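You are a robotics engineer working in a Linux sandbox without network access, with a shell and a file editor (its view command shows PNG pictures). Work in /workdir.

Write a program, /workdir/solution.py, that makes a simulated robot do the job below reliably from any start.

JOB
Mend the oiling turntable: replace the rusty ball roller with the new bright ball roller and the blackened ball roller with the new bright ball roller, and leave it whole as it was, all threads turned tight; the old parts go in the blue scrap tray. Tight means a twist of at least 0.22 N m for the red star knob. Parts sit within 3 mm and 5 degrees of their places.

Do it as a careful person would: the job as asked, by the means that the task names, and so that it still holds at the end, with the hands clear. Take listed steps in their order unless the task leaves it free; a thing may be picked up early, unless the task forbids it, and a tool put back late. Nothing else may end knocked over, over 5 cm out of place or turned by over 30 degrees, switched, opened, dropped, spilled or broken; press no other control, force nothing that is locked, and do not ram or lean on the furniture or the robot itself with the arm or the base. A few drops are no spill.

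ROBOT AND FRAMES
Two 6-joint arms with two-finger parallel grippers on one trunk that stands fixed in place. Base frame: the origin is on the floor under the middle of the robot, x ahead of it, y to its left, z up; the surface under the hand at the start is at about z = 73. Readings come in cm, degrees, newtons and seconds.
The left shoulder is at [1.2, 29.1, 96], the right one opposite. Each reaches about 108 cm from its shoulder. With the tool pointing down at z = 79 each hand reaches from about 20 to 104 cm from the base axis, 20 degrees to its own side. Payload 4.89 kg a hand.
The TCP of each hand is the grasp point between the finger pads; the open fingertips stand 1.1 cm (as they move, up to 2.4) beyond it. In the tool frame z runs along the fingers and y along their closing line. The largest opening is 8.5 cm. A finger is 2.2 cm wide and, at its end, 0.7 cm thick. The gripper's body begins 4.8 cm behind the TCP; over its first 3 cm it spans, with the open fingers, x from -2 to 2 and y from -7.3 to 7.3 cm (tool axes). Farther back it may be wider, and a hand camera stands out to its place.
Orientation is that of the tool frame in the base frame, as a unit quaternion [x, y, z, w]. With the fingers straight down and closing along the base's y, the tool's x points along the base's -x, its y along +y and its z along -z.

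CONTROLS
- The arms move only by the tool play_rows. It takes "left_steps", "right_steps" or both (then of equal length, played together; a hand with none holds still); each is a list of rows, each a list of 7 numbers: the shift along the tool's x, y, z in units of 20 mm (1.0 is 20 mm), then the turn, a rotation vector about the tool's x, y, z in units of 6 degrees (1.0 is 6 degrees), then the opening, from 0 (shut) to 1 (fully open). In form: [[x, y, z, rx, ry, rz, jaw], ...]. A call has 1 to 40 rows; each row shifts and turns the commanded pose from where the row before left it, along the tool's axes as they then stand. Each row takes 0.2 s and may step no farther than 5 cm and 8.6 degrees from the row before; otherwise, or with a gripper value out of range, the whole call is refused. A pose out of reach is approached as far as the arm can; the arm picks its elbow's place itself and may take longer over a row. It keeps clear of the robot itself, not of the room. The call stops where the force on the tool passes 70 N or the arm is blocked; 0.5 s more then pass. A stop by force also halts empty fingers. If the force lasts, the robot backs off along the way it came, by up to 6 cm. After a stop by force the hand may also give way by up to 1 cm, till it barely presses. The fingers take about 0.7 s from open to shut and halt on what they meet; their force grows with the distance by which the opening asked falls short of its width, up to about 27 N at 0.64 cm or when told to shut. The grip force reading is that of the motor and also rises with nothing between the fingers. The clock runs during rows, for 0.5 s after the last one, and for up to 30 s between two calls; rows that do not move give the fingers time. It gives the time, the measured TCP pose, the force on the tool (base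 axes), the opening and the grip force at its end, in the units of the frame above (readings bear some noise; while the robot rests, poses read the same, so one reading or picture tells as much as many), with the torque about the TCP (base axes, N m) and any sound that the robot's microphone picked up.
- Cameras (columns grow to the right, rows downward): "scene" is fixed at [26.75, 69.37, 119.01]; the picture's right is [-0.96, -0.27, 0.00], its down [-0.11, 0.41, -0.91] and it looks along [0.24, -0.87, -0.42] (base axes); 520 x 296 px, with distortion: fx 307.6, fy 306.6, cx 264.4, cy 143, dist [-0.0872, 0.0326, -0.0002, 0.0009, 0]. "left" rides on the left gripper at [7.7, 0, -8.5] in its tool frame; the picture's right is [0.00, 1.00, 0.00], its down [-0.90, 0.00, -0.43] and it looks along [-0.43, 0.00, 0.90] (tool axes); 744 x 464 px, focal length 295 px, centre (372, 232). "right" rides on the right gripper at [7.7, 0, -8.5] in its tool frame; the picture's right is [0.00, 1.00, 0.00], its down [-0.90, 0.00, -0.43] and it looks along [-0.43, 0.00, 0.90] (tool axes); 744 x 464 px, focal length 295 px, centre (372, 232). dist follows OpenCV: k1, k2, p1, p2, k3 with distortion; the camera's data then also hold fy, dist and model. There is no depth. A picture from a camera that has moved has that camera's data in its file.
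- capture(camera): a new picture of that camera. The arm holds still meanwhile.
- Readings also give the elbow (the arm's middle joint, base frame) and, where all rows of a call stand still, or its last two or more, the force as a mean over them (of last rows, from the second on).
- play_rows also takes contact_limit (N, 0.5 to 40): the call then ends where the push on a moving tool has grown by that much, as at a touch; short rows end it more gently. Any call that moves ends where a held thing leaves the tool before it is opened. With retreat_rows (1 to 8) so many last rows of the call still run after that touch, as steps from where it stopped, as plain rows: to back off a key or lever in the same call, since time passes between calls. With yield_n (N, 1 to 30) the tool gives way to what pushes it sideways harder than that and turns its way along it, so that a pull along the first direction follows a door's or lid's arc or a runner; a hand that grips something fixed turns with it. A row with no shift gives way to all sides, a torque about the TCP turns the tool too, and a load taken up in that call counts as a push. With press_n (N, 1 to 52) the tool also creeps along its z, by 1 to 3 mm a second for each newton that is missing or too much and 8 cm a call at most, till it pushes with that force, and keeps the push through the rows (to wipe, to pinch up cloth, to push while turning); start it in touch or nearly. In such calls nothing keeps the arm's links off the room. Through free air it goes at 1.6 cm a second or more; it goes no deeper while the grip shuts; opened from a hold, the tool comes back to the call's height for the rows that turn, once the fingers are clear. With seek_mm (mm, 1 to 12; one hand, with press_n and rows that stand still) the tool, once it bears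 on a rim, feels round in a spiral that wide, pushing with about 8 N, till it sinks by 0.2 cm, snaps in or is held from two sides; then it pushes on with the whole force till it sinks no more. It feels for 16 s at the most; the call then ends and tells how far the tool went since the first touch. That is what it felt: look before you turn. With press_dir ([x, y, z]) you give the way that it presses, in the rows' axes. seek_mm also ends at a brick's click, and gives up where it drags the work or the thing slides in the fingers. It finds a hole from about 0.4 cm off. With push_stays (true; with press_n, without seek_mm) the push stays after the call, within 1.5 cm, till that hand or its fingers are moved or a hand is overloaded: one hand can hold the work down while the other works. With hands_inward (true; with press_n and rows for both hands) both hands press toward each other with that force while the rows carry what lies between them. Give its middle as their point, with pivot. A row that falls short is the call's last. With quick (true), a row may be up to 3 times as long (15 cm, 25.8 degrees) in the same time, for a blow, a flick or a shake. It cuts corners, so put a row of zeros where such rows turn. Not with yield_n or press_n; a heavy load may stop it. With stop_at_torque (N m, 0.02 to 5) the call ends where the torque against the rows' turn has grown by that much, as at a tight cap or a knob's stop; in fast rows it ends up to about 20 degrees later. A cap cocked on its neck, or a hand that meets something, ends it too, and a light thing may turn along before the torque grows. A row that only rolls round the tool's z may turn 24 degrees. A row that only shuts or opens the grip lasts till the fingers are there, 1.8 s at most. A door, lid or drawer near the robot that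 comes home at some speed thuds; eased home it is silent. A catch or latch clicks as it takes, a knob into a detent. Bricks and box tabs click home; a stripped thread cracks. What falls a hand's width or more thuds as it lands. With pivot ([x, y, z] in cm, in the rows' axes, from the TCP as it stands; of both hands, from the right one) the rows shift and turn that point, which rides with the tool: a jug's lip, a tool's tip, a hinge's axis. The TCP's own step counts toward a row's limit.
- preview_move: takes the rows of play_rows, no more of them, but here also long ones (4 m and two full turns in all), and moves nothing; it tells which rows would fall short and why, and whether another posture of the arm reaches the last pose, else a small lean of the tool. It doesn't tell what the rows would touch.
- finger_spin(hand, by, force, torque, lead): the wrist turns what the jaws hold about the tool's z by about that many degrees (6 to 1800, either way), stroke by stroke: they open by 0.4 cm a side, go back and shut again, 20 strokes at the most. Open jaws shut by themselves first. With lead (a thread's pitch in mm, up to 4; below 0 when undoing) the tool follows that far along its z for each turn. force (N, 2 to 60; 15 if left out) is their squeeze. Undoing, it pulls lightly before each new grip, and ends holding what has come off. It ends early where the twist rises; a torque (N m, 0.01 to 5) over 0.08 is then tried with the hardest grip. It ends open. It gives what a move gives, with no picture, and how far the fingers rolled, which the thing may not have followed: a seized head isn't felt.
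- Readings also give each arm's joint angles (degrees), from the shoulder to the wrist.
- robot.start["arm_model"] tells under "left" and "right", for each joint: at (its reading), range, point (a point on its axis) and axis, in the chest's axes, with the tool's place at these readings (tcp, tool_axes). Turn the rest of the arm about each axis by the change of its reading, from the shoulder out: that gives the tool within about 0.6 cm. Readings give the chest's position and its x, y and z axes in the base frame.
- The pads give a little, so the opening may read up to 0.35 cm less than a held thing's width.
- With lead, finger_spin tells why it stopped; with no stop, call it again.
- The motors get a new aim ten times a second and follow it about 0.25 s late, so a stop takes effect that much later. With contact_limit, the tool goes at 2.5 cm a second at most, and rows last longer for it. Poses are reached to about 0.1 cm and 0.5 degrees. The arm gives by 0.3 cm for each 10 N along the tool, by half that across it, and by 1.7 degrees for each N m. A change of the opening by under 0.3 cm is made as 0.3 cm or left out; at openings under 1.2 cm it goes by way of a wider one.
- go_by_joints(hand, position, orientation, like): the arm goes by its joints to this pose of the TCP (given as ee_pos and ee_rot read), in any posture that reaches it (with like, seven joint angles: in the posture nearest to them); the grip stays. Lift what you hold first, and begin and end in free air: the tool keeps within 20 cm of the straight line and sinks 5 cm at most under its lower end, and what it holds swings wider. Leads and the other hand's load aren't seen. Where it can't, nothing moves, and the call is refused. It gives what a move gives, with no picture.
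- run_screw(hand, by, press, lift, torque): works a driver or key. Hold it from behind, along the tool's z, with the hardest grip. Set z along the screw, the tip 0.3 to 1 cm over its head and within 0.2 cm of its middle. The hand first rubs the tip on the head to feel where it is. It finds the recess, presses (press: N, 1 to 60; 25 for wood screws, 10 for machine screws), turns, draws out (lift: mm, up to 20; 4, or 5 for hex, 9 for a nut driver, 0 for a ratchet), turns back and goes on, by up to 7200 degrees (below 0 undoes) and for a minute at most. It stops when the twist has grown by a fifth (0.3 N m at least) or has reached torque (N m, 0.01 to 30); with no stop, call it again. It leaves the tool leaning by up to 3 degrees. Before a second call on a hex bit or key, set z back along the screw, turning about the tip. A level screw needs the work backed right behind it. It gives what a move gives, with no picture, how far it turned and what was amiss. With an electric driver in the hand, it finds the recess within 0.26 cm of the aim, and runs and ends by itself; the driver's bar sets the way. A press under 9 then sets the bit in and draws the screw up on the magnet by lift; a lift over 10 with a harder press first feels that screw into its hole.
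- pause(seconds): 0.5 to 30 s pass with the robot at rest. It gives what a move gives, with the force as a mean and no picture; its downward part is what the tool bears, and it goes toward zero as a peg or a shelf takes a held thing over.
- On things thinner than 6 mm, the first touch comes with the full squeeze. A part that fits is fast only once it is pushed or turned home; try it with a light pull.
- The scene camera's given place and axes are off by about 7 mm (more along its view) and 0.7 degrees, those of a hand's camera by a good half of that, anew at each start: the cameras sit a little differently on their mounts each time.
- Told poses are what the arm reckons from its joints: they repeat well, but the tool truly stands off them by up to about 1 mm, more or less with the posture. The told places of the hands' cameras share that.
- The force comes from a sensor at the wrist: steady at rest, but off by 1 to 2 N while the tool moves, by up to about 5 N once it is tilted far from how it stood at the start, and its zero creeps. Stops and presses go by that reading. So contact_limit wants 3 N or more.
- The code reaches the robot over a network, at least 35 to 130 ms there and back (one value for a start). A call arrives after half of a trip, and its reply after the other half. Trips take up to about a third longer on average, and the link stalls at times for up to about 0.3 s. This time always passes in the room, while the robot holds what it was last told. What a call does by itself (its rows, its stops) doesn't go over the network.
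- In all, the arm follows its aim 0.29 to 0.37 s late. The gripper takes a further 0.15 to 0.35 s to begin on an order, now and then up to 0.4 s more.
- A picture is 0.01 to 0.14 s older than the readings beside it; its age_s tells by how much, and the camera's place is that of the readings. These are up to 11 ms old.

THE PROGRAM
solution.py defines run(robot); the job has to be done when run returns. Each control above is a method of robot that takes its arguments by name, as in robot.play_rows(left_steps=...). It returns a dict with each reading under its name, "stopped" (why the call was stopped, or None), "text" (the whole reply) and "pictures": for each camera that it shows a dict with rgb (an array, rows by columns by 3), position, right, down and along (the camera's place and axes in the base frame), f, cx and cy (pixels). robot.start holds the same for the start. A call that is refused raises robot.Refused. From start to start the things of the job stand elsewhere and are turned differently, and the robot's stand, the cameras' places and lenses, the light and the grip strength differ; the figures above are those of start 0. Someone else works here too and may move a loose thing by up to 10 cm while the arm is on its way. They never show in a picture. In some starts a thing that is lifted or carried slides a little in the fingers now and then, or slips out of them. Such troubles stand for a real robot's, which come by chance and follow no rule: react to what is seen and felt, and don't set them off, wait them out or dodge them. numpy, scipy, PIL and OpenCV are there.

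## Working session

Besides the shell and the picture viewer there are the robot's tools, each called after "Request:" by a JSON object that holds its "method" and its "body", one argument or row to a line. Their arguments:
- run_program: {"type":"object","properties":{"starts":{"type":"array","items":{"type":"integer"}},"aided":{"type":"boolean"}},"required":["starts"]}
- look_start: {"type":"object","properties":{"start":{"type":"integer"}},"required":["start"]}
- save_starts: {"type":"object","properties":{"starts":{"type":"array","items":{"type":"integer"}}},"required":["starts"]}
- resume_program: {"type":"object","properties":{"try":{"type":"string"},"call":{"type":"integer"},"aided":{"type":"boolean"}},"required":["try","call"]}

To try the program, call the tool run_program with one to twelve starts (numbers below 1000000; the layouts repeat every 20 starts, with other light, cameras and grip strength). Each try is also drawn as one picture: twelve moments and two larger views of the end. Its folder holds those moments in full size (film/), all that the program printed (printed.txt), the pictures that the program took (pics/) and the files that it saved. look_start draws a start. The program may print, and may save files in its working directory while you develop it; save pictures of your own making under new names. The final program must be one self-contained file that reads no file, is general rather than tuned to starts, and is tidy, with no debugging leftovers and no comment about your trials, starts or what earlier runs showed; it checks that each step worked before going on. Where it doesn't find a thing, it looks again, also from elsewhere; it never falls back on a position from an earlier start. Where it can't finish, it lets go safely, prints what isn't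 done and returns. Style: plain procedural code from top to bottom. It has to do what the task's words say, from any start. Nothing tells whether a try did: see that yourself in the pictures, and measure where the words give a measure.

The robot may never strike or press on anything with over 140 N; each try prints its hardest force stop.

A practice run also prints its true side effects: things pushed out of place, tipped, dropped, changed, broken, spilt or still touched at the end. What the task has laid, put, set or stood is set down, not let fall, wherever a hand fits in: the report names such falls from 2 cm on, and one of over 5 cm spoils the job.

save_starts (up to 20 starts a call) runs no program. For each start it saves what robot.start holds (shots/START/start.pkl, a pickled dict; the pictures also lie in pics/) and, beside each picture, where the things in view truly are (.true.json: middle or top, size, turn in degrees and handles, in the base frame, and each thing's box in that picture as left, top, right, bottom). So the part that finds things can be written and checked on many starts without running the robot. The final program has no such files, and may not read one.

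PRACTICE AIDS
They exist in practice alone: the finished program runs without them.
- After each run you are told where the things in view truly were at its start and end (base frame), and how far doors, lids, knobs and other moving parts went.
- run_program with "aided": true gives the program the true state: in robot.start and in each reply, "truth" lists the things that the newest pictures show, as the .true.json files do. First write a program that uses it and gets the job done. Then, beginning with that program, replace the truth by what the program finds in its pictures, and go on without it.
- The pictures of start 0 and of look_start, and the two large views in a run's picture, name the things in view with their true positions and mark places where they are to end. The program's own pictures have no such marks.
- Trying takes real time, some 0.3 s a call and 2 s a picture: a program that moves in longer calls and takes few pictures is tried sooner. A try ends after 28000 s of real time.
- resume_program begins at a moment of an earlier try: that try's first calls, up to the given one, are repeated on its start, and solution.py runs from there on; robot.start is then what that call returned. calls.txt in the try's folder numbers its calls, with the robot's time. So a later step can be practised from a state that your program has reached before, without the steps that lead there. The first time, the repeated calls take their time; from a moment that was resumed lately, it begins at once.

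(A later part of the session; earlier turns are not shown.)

```bash
cd /workdir; ls; ls dev runs; cat dev/lib0.py; cat dev/vis0.py
```

```text
dev
pics
runs
shots
solution.py
start0
dev:
a.png
b.png
cal1.py
geo.py
layout.py
lib0.py
m0.npy
mont.py
scenes0.png
scenes1.png
vis0.py

runs:
002_start0
003_start0
004_start0
005_start0
005_start1
006_start0
007_start0
008_start0
009_start0
import numpy as np, cv2
from scipy.spatial.transform import Rotation as Rot

DOWN = np.diag([-1.0, 1.0, -1.0])
CAM = np.array([7.7, 0, -8.5])
S = {}

def note(r):
    S['r'] = r
    return r

def pose(hand):
    r = S['r']
    return np.array(r[hand + '_ee_pos'], float), Rot.from_quat(r[hand + '_ee_rot']).as_matrix()

def down(yaw=0.0, pitch=0.0):
    return Rot.from_euler('z', yaw, degrees=True).as_matrix() @ Rot.from_euler('y', -pitch, degrees=True).as_matrix() @ DOWN

def rows_to(p0, R0, p1, R1, jaw, step=3.0, turn=8.0):
    rv = Rot.from_matrix(R0.T @ R1).as_rotvec()
    n = int(max(1, np.ceil(np.linalg.norm(p1 - p0) / step), np.ceil(np.degrees(np.linalg.norm(rv)) / turn)))
    rows = []
    for i in range(n):
        R = R0 @ Rot.from_rotvec(rv * i / n).as_matrix()
        d = R.T @ (p1 - p0) / n / 2.0
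        rows.append([*map(float, d), *map(float, np.degrees(rv) / n / 6.0), float(jaw)])
    return rows

def move(robot, hand, p, R=None, jaw=1.0, step=3.0, turn=8.0, **kw):
    p0, R0 = pose(hand)
    rows = rows_to(p0, R0, np.array(p, float), R0 if R is None else R, jaw, step, turn)
    for i in range(0, len(rows), 40):
        r = note(robot.play_rows(**{hand + '_steps': rows[i:i + 40]}, **kw))
        if r['stopped']:
            break
    return r

import time
T0=time.time()
def brief(hand, tag=''):
    r = S['r']
    p, R = pose(hand)
    print(tag, 'rt %.0f'%(time.time()-T0), 't', r['clock'], 'p', r[hand+'_ee_pos'], 'yaw %.1f'%np.degrees(np.arctan2(-R[1,0],-R[0,0])), 'F', r[hand+'_force'], 'T', r[hand+'_torque'], 'gap', r[hand+'_finger_gap'], 'gf', r[hand+'_gripper_force'], 'J7', r[hand+'_joint angles'][6], (r['stopped'] or '')[:160].replace('the force on the tool changed by as much as was asked; the commanded pose now lies on the row','').replace(' (left hand)',''))

def truth(r, name):
    t = r['truth']
    if isinstance(t, dict):
        t = t.get('things', t)
    return [x for x in t if x['name'] == name]

def still(robot, hand, jaw, n=3, **kw):
    return note(robot.play_rows(**{hand + '_steps': [[0, 0, 0, 0, 0, 0, jaw]] * n}, **kw))

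def goto(robot, hand, p, R, jaw, **kw):
    r = move(robot, hand, p, R, jaw, **kw)
    return r

def show(robot, cam, names=()):
    r = robot.capture(camera=cam)
    if names: print('   T', '; '.join('%s %s y%s t%s' % (t['name'].replace('turntable ','').replace(' ball roller',''), t['centre'], t['yaw'], t['tilt']) for t in r['truth'] if t['name'] in names or 'ball roller' in t['name'] and 'rollers' in names))
    return r

def extra(r):
    skip = ('left_', 'right_', 'chest', 'clock', 'left joints', 'right joints', 'stopped in row')
    t = ' | '.join(l for l in r['text'].split('\n') if not l.startswith(skip))
    if t: print('   >', t)

def roll(robot, hand, deg, jaw, dz=0.0, **kw):
    n = int(np.ceil(abs(deg) / 24))
    return note(robot.play_rows(**{hand + '_steps': [[0, 0, dz / n / 2, 0, 0, deg / n / 6, jaw]] * n}, **kw))

def settle(robot, hand, p, R, jaw, tol=0.025, tries=3):
    for _ in range(tries):
        move(robot, hand, p, R, jaw)
        p1, R1 = pose(hand)
        if np.linalg.norm(p1 - p) < tol: break

def tip(gap):
    return 1.08 + 5.7 * (np.sqrt(1 - (gap / 11.4 - 0.087) ** 2) - 0.753)

def camview(robot, h, cam, yaw, pitch, jaw=1.0):
    R = down(yaw, pitch)
    move(robot, h, np.array(cam) - R @ CAM, R, jaw, step=5, turn=8.5)
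    r = robot.capture(camera=h)
    return r

def yawto(robot, h, yaw, jaw):
    p, R = pose(h)
    y0 = np.degrees(np.arctan2(-R[1,0],-R[0,0]))
    j7 = S['r'][h + '_joint angles'][6]
    d = (yaw - y0 + 180) % 360 - 180
    if abs(j7 + d) > 170: d -= 360 * np.sign(d)
    if abs(d) > 10: roll(robot, h, -d, jaw)
import numpy as np, cv2, json
from scipy.optimize import least_squares
from scipy.spatial.transform import Rotation as Rot

def load(path):
    d=json.load(open(path.replace('.png','.json')))
    p={k:(np.array(v,float) if isinstance(v,list) else v) for k,v in d.items()}
    p['rgb']=cv2.imread(path)[...,::-1].copy()
    return p

def project(p,P,mount):
    A=np.column_stack([p['right'],p['down'],p['along']])
    q=((np.asarray(P)-p['position'])@A-mount[:3])@Rot.from_rotvec(mount[3:6]).as_matrix()
    f=p['f']*(1+(mount[6] if len(mount)>6 else 0))
    return np.stack([p['cx']+f*q[...,0]/q[...,2],p['cy']+f*q[...,1]/q[...,2]],-1)

def ring(c,r,a):
    return np.asarray(c)+r*np.stack([np.cos(a),np.sin(a),0*a],-1)

def sample(img,uv):
    return cv2.remap(img,uv[...,0].astype(np.float32),uv[...,1].astype(np.float32),cv2.INTER_CUBIC,borderMode=cv2.BORDER_REPLICATE)

def edges(p,c,r,a,mount,w):
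    uv=project(p,ring(c,r,a),mount); t=project(p,ring(c,r,a+1e-3),mount)-uv
    n=np.stack([t[:,1],-t[:,0]],-1); n/=np.linalg.norm(n,axis=1)[:,None]
    s=np.arange(-w,w+.01,.25)
    img=p.setdefault('fl',cv2.GaussianBlur(p['rgb'].astype(np.float32),(0,0),0.6))
    pr=sample(img,uv[:,None]+(s[None,:,None]+.5)*n[:,None])-sample(img,uv[:,None]+(s[None,:,None]-.5)*n[:,None])
    g=np.linalg.norm(pr,axis=2)
    k=g.argmax(1); ok=(k>0)&(k<len(s)-1)&(g.max(1)>6)&(uv[:,0]>4)&(uv[:,1]>4)&(uv[:,0]<740)&(uv[:,1]<460)
    k=np.clip(k,1,len(s)-2); i=np.arange(len(k))
    d=(g[i,k-1]-g[i,k+1])/(2*(g[i,k-1]-2*g[i,k]+g[i,k+1])-1e-9)
    off=s[k]+.25*np.clip(d,-1,1)
    return a[ok],(uv+off[:,None]*n)[ok],n[ok]

def draw(p,rings,mount,box,scale=4):
    im=cv2.resize(p['rgb'][box[1]:box[3],box[0]:box[2],::-1],None,fx=scale,fy=scale,interpolation=cv2.INTER_CUBIC)
    for c,r in rings:
        for u in project(p,ring(c,r,np.linspace(0,2*np.pi,40,endpoint=False)),mount):
            cv2.circle(im,tuple((((u-box[:2]+.5)*scale-.5)*16).astype(int)),14,(0,255,0),-1,cv2.LINE_AA,4)
    return im

def ortho(p,xs,ys,z,mount):
    X,Y=np.meshgrid(xs,ys,indexing='ij')
    uv=project(p,np.stack([X,Y,0*X+z],-1),mount)
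    img=p.setdefault('fl',cv2.GaussianBlur(p['rgb'].astype(np.float32),(0,0),0.6))
    return sample(img,uv)

def ring_map(p,xs,ys,z,r,mount):
    st=xs[1]-xs[0]; k=int(r/st)+3
    ex=lambda v:v[0]+st*np.arange(-k,len(v)+k)
    o=ortho(p,ex(xs),ex(ys),z,mount)
    gx=cv2.Sobel(o,-1,0,1)/8; gy=cv2.Sobel(o,-1,1,0)/8
    a,b,c=(gx*gx).sum(2),(gy*gy).sum(2),(gx*gy).sum(2)
    n=a+b+ (60*st)**2
    X,Y=np.meshgrid(*[np.arange(-k,k+1)*st]*2,indexing='ij')
    w=np.exp(-.5*((np.hypot(X,Y)-r)/(st*.6))**2); w/=w.sum(); ph=2*np.arctan2(Y,X)
    m=cv2.filter2D((a-b)/n,-1,w*np.cos(ph))+cv2.filter2D(2*c/n,-1,w*np.sin(ph))
    return m[k:-k,k:-k]
```

```bash
cd /workdir; cat dev/cal1.py; cat dev/layout.py; cat dev/mont.py; cat solution.py | tail -80
```

```text
from vis0 import *
import sys
V=[load(f'../runs/006_start0/pics/{n}_left.png') for n in '017 020 023 025 029 031 034 037'.split()]
def unproject(p,uv,z,mount):
    A=np.column_stack([p['right'],p['down'],p['along']])
    o=p['position']+A@mount[:3]; d=A@Rot.from_rotvec(mount[3:6]).as_matrix()@np.array([(uv[0]-p['cx'])/p['f'],(uv[1]-p['cy'])/p['f'],1])
    return o+d*(z-o[2])/d[2]
holes=[]
for p in V:
    xs=53.8+np.arange(-1.5,1.5,.05); ys=-9.4+np.arange(-1.5,1.5,.05); m=ring_map(p,xs,ys,83.4,.45,np.zeros(6)); i,j=np.unravel_index(m.argmax(),m.shape)
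    holes.append(project(p,[xs[i],ys[j],83.4],np.zeros(6))); print(m.max().round(2),xs[i].round(2),ys[j].round(2))
x=np.r_[np.zeros(7),53.8,-9.4,83.4,0.45,53.8,-9.4,78.5,9.5]
x[[0,1,2,3,4,5,7,8]]=least_squares(lambda y:np.r_[np.concatenate([project(p,[y[6],y[7],83.4],y[:6])-h for p,h in zip(V,holes)]),y[:3]/.4,y[3:6]/.007],np.r_[np.zeros(6),53.8,-9.4]).x
print(x.round(4))
for fix in ([6],[],[6,14],[6,13,14,9]):
  y=x.copy(); free=[i for i in range(15) if i not in fix]
  for w in (8,4,2,1.5):
    E=[(p,edges(p,y[7:10],y[10],np.linspace(0,6.28,30),y[:7],min(w,3)),edges(p,y[11:14],y[14],np.linspace(0,6.28,120),y[:7],w)) for p in V]
    def res(v):
        z=y.copy(); z[free]=v; out=[]
        for p,e1,e2 in E:
            out.append(((project(p,ring(z[7:10],z[10],e1[0]),z[:7])-e1[1])*e1[2]).sum(1))
            out.append(((project(p,ring(z[11:14],z[14],e2[0]),z[:7])-e2[1])*e2[2]).sum(1))
        return np.r_[np.concatenate(out),z[:3]/.4,z[3:6]/.007]
    s=least_squares(res,y[free],loss='cauchy',f_scale=.4); y[free]=s.x
  print(fix,y.round(4),'mad',np.median(abs(s.fun)).round(3),len(s.fun))
  if fix==[6]: np.save('m0.npy',y)
y=np.load('m0.npy')
cv2.imwrite('a.png',np.hstack([draw(V[i],[(y[7:10],y[10]),(y[11:14],y[14])],y[:7],np.array([200,0,560,360]),2.5) for i in (1,3)]))
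import pickle,json,numpy as np,cv2
def things(i):
    seen={}
    for c in ['scene','left','right']:
        for t in json.load(open(f'shots/{i}/pics/000_{c}.true.json'))['things']:
            seen[(t['name'],tuple(t.get('centre',t.get('top'))))]=t
    return list(seen.values())
def back(p,u,v,z):
    K=np.array([[p['f'],0,p['cx']],[0,p.get('fy',p['f']),p['cy']],[0,0,1]])
    n=cv2.undistortPoints(np.array([[[u,v]]],float),K,np.array(p.get('dist',np.zeros(5)),float))[0,0]
    d=p['right']*n[0]+p['down']*n[1]+p['along']
    return p['position']+d*(z-p['position'][2])/d[2]
if __name__=='__main__':
    names=set()
    tiles=[]
    for i in range(20):
        T=things(i); s=pickle.load(open(f'shots/{i}/start.pkl','rb'))
        for t in T: names.add(t['name'])
        d=[t for t in T if t['name']=='yellow duster'][0]['centre']; off=np.array([d[0]-57,d[1]+46.4])
        k=2
        M=np.zeros((100*k,160*k),np.uint8)
        def px(x,y): return (int((80-y)*k),int((105-x)*k))
        def rect(c,sz,yaw):
            a=np.radians(yaw); e=np.array([np.cos(a),np.sin(a)]); f=np.array([-e[1],e[0]])
            P=[px(*(np.array(c[:2])+e*sz[0]/2*u+f*sz[1]/2*v)) for u,v in((1,1),(1,-1),(-1,-1),(-1,1))]
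            cv2.fillPoly(M,[np.array(P)],255)
        rect(off+(56,-55.5),(38,20.8),-90); rect(off+(79.4,-54.5),(42,19.3),-90); rect(off+(35,-52),(30,12),-90); rect(off+(33.5,-5),(6.1,5.1),-83); rect(off+(71.9,48.6),(28.6,37.2),-89)
        cv2.circle(M,px(*(off+(36,47))),13*k,255,-1)
        tray=False
        for t in T:
            if t['name']=='turntable base': cv2.circle(M,px(*t['centre'][:2]),10*k,255,-1); c0=t['centre']
            elif t['name'] in('turntable leaflet','blue scrap tray','bright ball roller','spare roller holder'): rect(t['centre'],t['size'],t['yaw'])
            tray|=t['name']=='blue scrap tray'
        if not tray or not any(t['name']=='turntable leaflet' for t in T): print(i,'missing',tray)
        if not tray:
            p=s['pictures']['scene']; rgb=p['rgb'].astype(int)
            m=((rgb[...,2]>rgb[...,0]*2+10)&(rgb[...,2]>rgb[...,1]*1.4)).astype(np.uint8)
            n,l,st,ce=cv2.connectedComponentsWithStats(m); j=1+np.argmax(st[1:,4]); q=back(p,*ce[j],75); print(i,'tray',q.round(1)); rect(q,(13,10),-90)
        M[px(22+off[0],0)[1]:]=255; M[:px(92+off[0],0)[1]]=255; M[:,:px(0,65)[0]]=255; M[:,px(0,-70)[0]:]=255
        D=cv2.distanceTransform(255-M,cv2.DIST_L2,5)/k
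        r,c=np.unravel_index(D.argmax(),D.shape)
        print(i,off,'best free radius %.1f at'%D.max(),105-r/k,80-c/k)
        im=cv2.cvtColor(M//2,cv2.COLOR_GRAY2BGR); cv2.circle(im,(c,r),int(9.5*k),(0,255,0),1); cv2.putText(im,str(i),(5,20),0,0.6,(0,255,255),2)
        tiles.append(im)
    cv2.imwrite('dev/a.png',np.vstack([np.hstack(tiles[r*4:r*4+4]) for r in range(5)]))
    print(names)
import sys,cv2,numpy as np
# usage: mont.py out cols scale rot files...
out,cols,scale,rot=sys.argv[1],int(sys.argv[2]),float(sys.argv[3]),int(sys.argv[4])
ims=[]
for f in sys.argv[5:]:
    crop=None
    if ':' in f:
        f,c=f.split(':'); crop=list(map(int,c.split(',')))
    im=cv2.imread(f)
    if crop: im=im[crop[1]:crop[3],crop[0]:crop[2]]
    if rot: im=im[::-1,::-1]
    im=cv2.resize(im,None,fx=scale,fy=scale,interpolation=cv2.INTER_CUBIC if scale>1 else cv2.INTER_AREA)
    cv2.putText(im,'/'.join(f.split('/')[-3::2]),(3,14),0,0.45,(0,255,255),1)
    ims.append(im)
h=max(i.shape[0] for i in ims); w=max(i.shape[1] for i in ims)
rows=(len(ims)+cols-1)//cols
W=np.zeros((h*rows,w*cols,3),np.uint8)
for k,im in enumerate(ims):
    W[(k//cols)*h:(k//cols)*h+im.shape[0],(k%cols)*w:(k%cols)*w+im.shape[1]]=im
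cv2.imwrite(out,W)
    uv=project(p,np.stack([X,Y,0*X+z],-1),mount)
    img=p.setdefault('fl',cv2.GaussianBlur(p['rgb'].astype(np.float32),(0,0),0.6))
    return sample(img,uv)

def ring_map(p,xs,ys,z,r,mount):
    st=xs[1]-xs[0]; k=int(r/st)+3
    ex=lambda v:v[0]+st*np.arange(-k,len(v)+k)
    o=ortho(p,ex(xs),ex(ys),z,mount)
    gx=cv2.Sobel(o,-1,0,1)/8; gy=cv2.Sobel(o,-1,1,0)/8
    a,b,c=(gx*gx).sum(2),(gy*gy).sum(2),(gx*gy).sum(2)
    n=a+b+ (60*st)**2
    X,Y=np.meshgrid(*[np.arange(-k,k+1)*st]*2,indexing='ij')
    w=np.exp(-.5*((np.hypot(X,Y)-r)/(st*.6))**2); w/=w.sum(); ph=2*np.arctan2(Y,X)
    m=cv2.filter2D((a-b)/n,-1,w*np.cos(ph))+cv2.filter2D(2*c/n,-1,w*np.sin(ph))
    return m[k:-k,k:-k]

M=np.array([-.5354,.1704,-.2465,.0014,.0038,.0007])
def loc(robot, c, r, span=0.8):
    p = robot.capture(camera='left')['pictures']['left']
    xs=c[0]+np.arange(-span,span,.04); ys=c[1]+np.arange(-span,span,.04); m=ring_map(p,xs,ys,c[2],r,M); i,j=np.unravel_index(m.argmax(),m.shape)
    y=np.array([xs[i],ys[j]])
    for w in (2,1.25):
        e=edges(p,np.r_[y,c[2]],r,np.linspace(0,6.28,60),M,w)
        y=least_squares(lambda v:((project(p,ring(np.r_[v,c[2]],r,e[0]),M)-e[1])*e[2]).sum(1),y,loss='cauchy',f_scale=.3).x
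    return y

def fine(robot, p, R, jaw, tol=0.03):
    for k in range(6):
        move(robot, 'left', p, R, jaw)
        e = pose('left')[0] - p
        if np.hypot(*e[:2]) < tol: break
    print('  fine', k, e.round(2))


def run(robot):
    note(robot.start)
    h = 'left'
    R = down(0)
    brief(h, 'resumed'); show(robot, h, ('wide washer',))
    w = np.array([58.02, -27.1])
    for z in (84, 80, 77):
        move(robot, h, [*w, z], R, 0.55, step=5); brief(h, 'down'); show(robot, h, ('wide washer',))
    w = loc(robot, [*w, 73.4], 1.68, 2); print(w)
    move(robot, h, [*w, 75.4], R, 0.55, step=5); brief(h, 'down'); show(robot, h, ('wide washer',))
    still(robot, h, 0, 1); brief(h, 'washer'); show(robot, h, ('wide washer',))
    c = np.array([53.855, -9.42])
    move(robot, h, [*w, 88], R, 0)
    move(robot, h, [*c, 88], R, 0)
    p = pose(h)[0]; off = loc(robot, p + [0, 0, -2.0], 1.68) - p[:2]; print('washer off', off)
    fine(robot, np.r_[c - off, 85], R, 0, 0.06)
    move(robot, h, [*(c - off), 82.8], R, 0, step=0.15, contact_limit=3); brief(h, 'washer on')
    still(robot, h, 0.6, 1)
    move(robot, h, [*c, 89], R, 0.6, step=5); show(robot, h, ('wide washer', 'turntable base'))
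    k = np.array([49.96, -27.1])
    move(robot, h, [*k, 89], R, 0.6, step=5)
    move(robot, h, [*k, 75.75], R, 0.6, step=5); still(robot, h, 0, 1); brief(h, 'knob')
    move(robot, h, [*k, 88], R, 0)
    move(robot, h, [*c, 88], R, 0)
    yawto(robot, h, 125, 0); R = down(125)
    p = pose(h)[0]; off = loc(robot, p + [0, 0, -0.65], .43) - p[:2]; print('knob off', off)
    fine(robot, np.r_[c - off, 85.4], R, 0, 0.06)
    move(robot, h, [*(c - off), 84], R, 0, step=0.1, contact_limit=3); brief(h, 'knob on')
    r = roll(robot, h, 324, 0, press_n=4, pivot=[*map(float, R.T @ np.r_[off, 0])]); brief(h, 'turned'); extra(r)
    for k in range(6):
        still(robot, h, 0.6, 1)
        roll(robot, h, -324, 0.6)
        still(robot, h, 0.0, 1)
        if k == 5: break
        r = roll(robot, h, 324, 0.0, dz=0.125 * 324 / 360, stop_at_torque=0.12); brief(h, 'rolled')
    show(robot, h, ('red star knob', 'turntable base', 'turntable disc'))
    r = note(robot.play_rows(left_steps=[[0, 0, 0, 0, 0, 0, 0]] * 4, press_n=15, push_stays=True)); brief(h, 'pressed')
    r = note(robot.play_rows(left_steps=[[0, 0, 0, 0, 0, 1.3, 0]] * 40, press_n=15, stop_at_torque=0.1, push_stays=True)); brief(h, 'seat'); extra(r)
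    show(robot, h, ('red star knob', 'turntable base', 'turntable disc'))
    for k in range(12):
        r = note(robot.play_rows(left_steps=[[0, 0, 0, 0, 0, 0.25, 0]] * 2 + [[0] * 7] * 2, press_n=15, push_stays=True)); brief(h, 'tw')
        if abs(r['left_torque'][2]) > 0.42: break
    show(robot, h, ('red star knob', 'turntable base', 'turntable disc'))
    for k in range(10):
        r = note(robot.play_rows(left_steps=[[0, 0, 0, 0, 0, -0.25, 0]] * 2 + [[0] * 7] * 2, press_n=15, push_stays=True)); print(r['left_torque'][2], end=' ')
    show(robot, h, ('red star knob', 'turntable base', 'turntable disc'))
```

View /workdir/dev/scenes0.png

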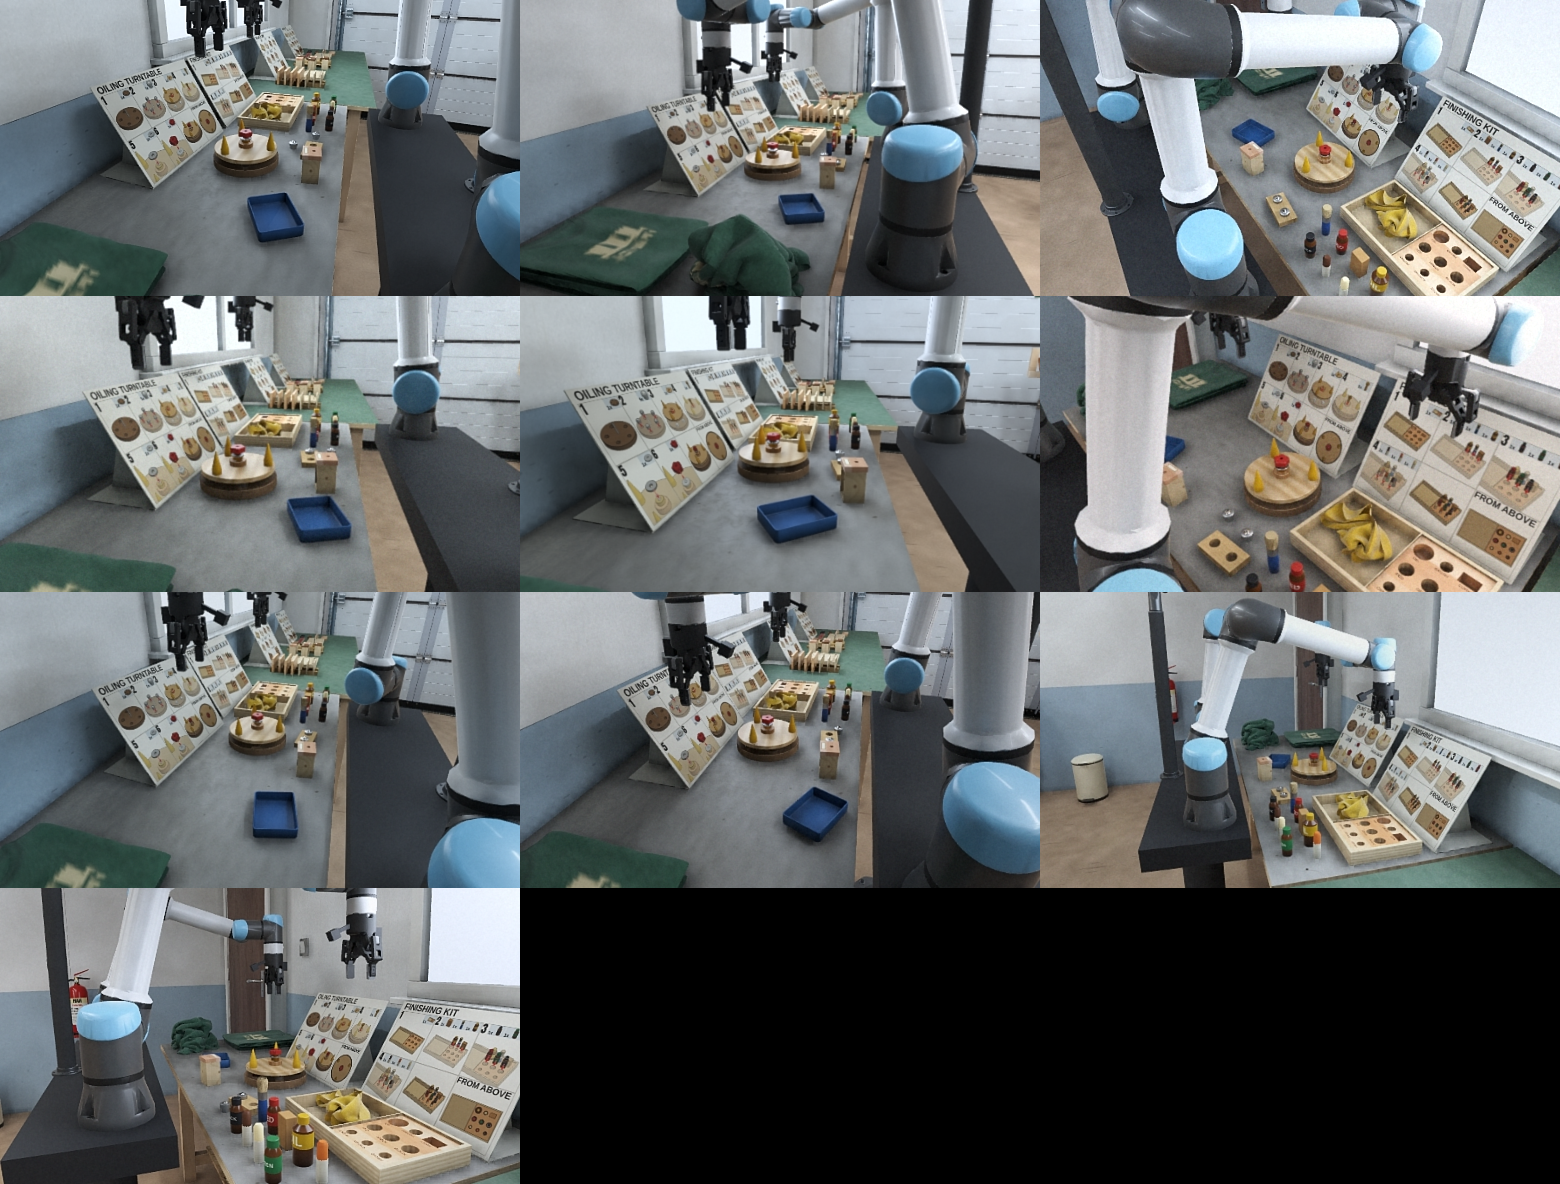

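```bash
cd /workdir; ls runs/006_start0/pics | grep png | head -80; ls runs/007_start0/pics | grep png; cat runs/006_start0/pics/003_left.json; python3 dev/mont.py dev/a.png 2 1 1 runs/006_start0/pics/{003,006,008,010,013}_left.png start0/pics/000_left.png
```

```text
000_left.png
000_right.png
000_scene.png
003_left.png
006_left.png
008_left.png
010_left.png
013_left.png
017_left.png
020_left.png
023_left.png
025_left.png
029_left.png
031_left.png
034_left.png
037_left.png
077_left.png
080_left.png
084_left.png
088_left.png
091_left.png
093_left.png
096_left.png
100_left.png
104_left.png
106_left.png
111_left.png
116_left.png
118_left.png
119_scene.png
121_left.png
125_left.png
128_left.png
130_left.png
132_left.png
135_left.png
139_left.png
141_left.png
144_left.png
146_left.png
148_left.png
154_left.png
156_left.png
158_left.png
160_left.png
164_left.png
167_left.png
169_left.png
172_left.png
175_left.png
177_left.png
179_left.png
182_left.png
184_left.png
187_left.png
192_left.png
194_left.png
196_left.png
198_left.png
202_left.png
205_left.png
207_left.png
211_left.png
214_left.png
216_left.png
220_left.png
223_left.png
225_left.png
227_left.png
229_left.png
232_left.png
240_left.png
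242_left.png
244_left.png
248_left.png
251_left.png
253_left.png
257_left.png
261_left.png
264_left.png
266_left.png
268_left.png
{"position": [52.04, 25.08, 115.95], "right": [-0.0003, 1.0, -0.0044], "down": [0.9836, 0.001, 0.1801], "along": [0.1801, -0.0043, -0.9836], "f": 295.0, "cx": 372.0, "cy": 232.0, "age_s": 0.125}
```

View /workdir/dev/a.png

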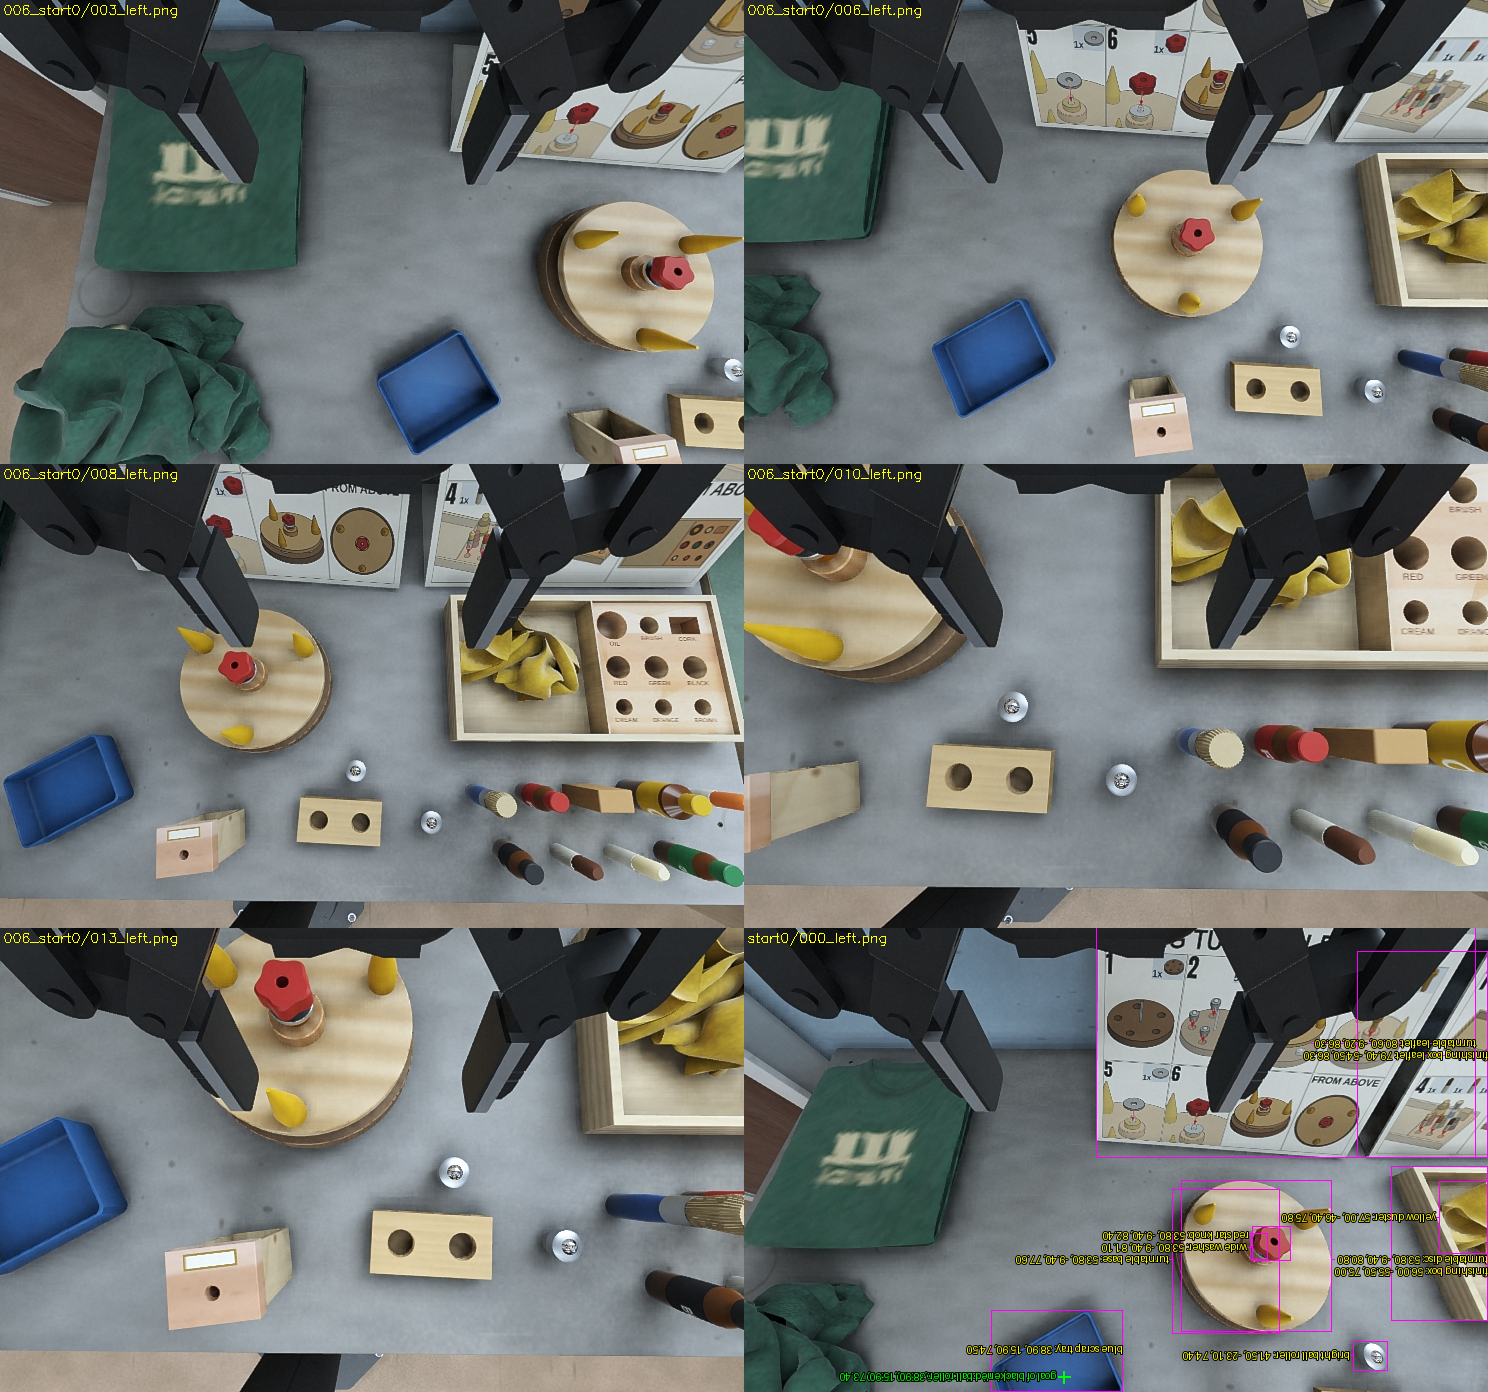

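```bash
cd /workdir; python3 dev/mont.py dev/a.png 3 0.7 1 runs/006_start0/pics/{017,020,029,077,080,084,088,091,093,096,100,104,106,111,116}_left.png; python3 dev/mont.py dev/b.png 3 0.7 1 runs/007_start0/pics/{135,141,146,154,158,164,169,175,179,184,192,196,216,223,227}_left.png; ls runs/007_start0/pics | grep png | tr '\n' ' '
```

```text
135_left.png 139_left.png 141_left.png 144_left.png 146_left.png 148_left.png 154_left.png 156_left.png 158_left.png 160_left.png 164_left.png 167_left.png 169_left.png 172_left.png 175_left.png 177_left.png 179_left.png 182_left.png 184_left.png 187_left.png 192_left.png 194_left.png 196_left.png 198_left.png 202_left.png 205_left.png 207_left.png 211_left.png 214_left.png 216_left.png 220_left.png 223_left.png 225_left.png 227_left.png 229_left.png 232_left.png 240_left.png 242_left.png 244_left.png 248_left.png 251_left.png 253_left.png 257_left.png 261_left.png 264_left.png 266_left.png 268_left.png 
```

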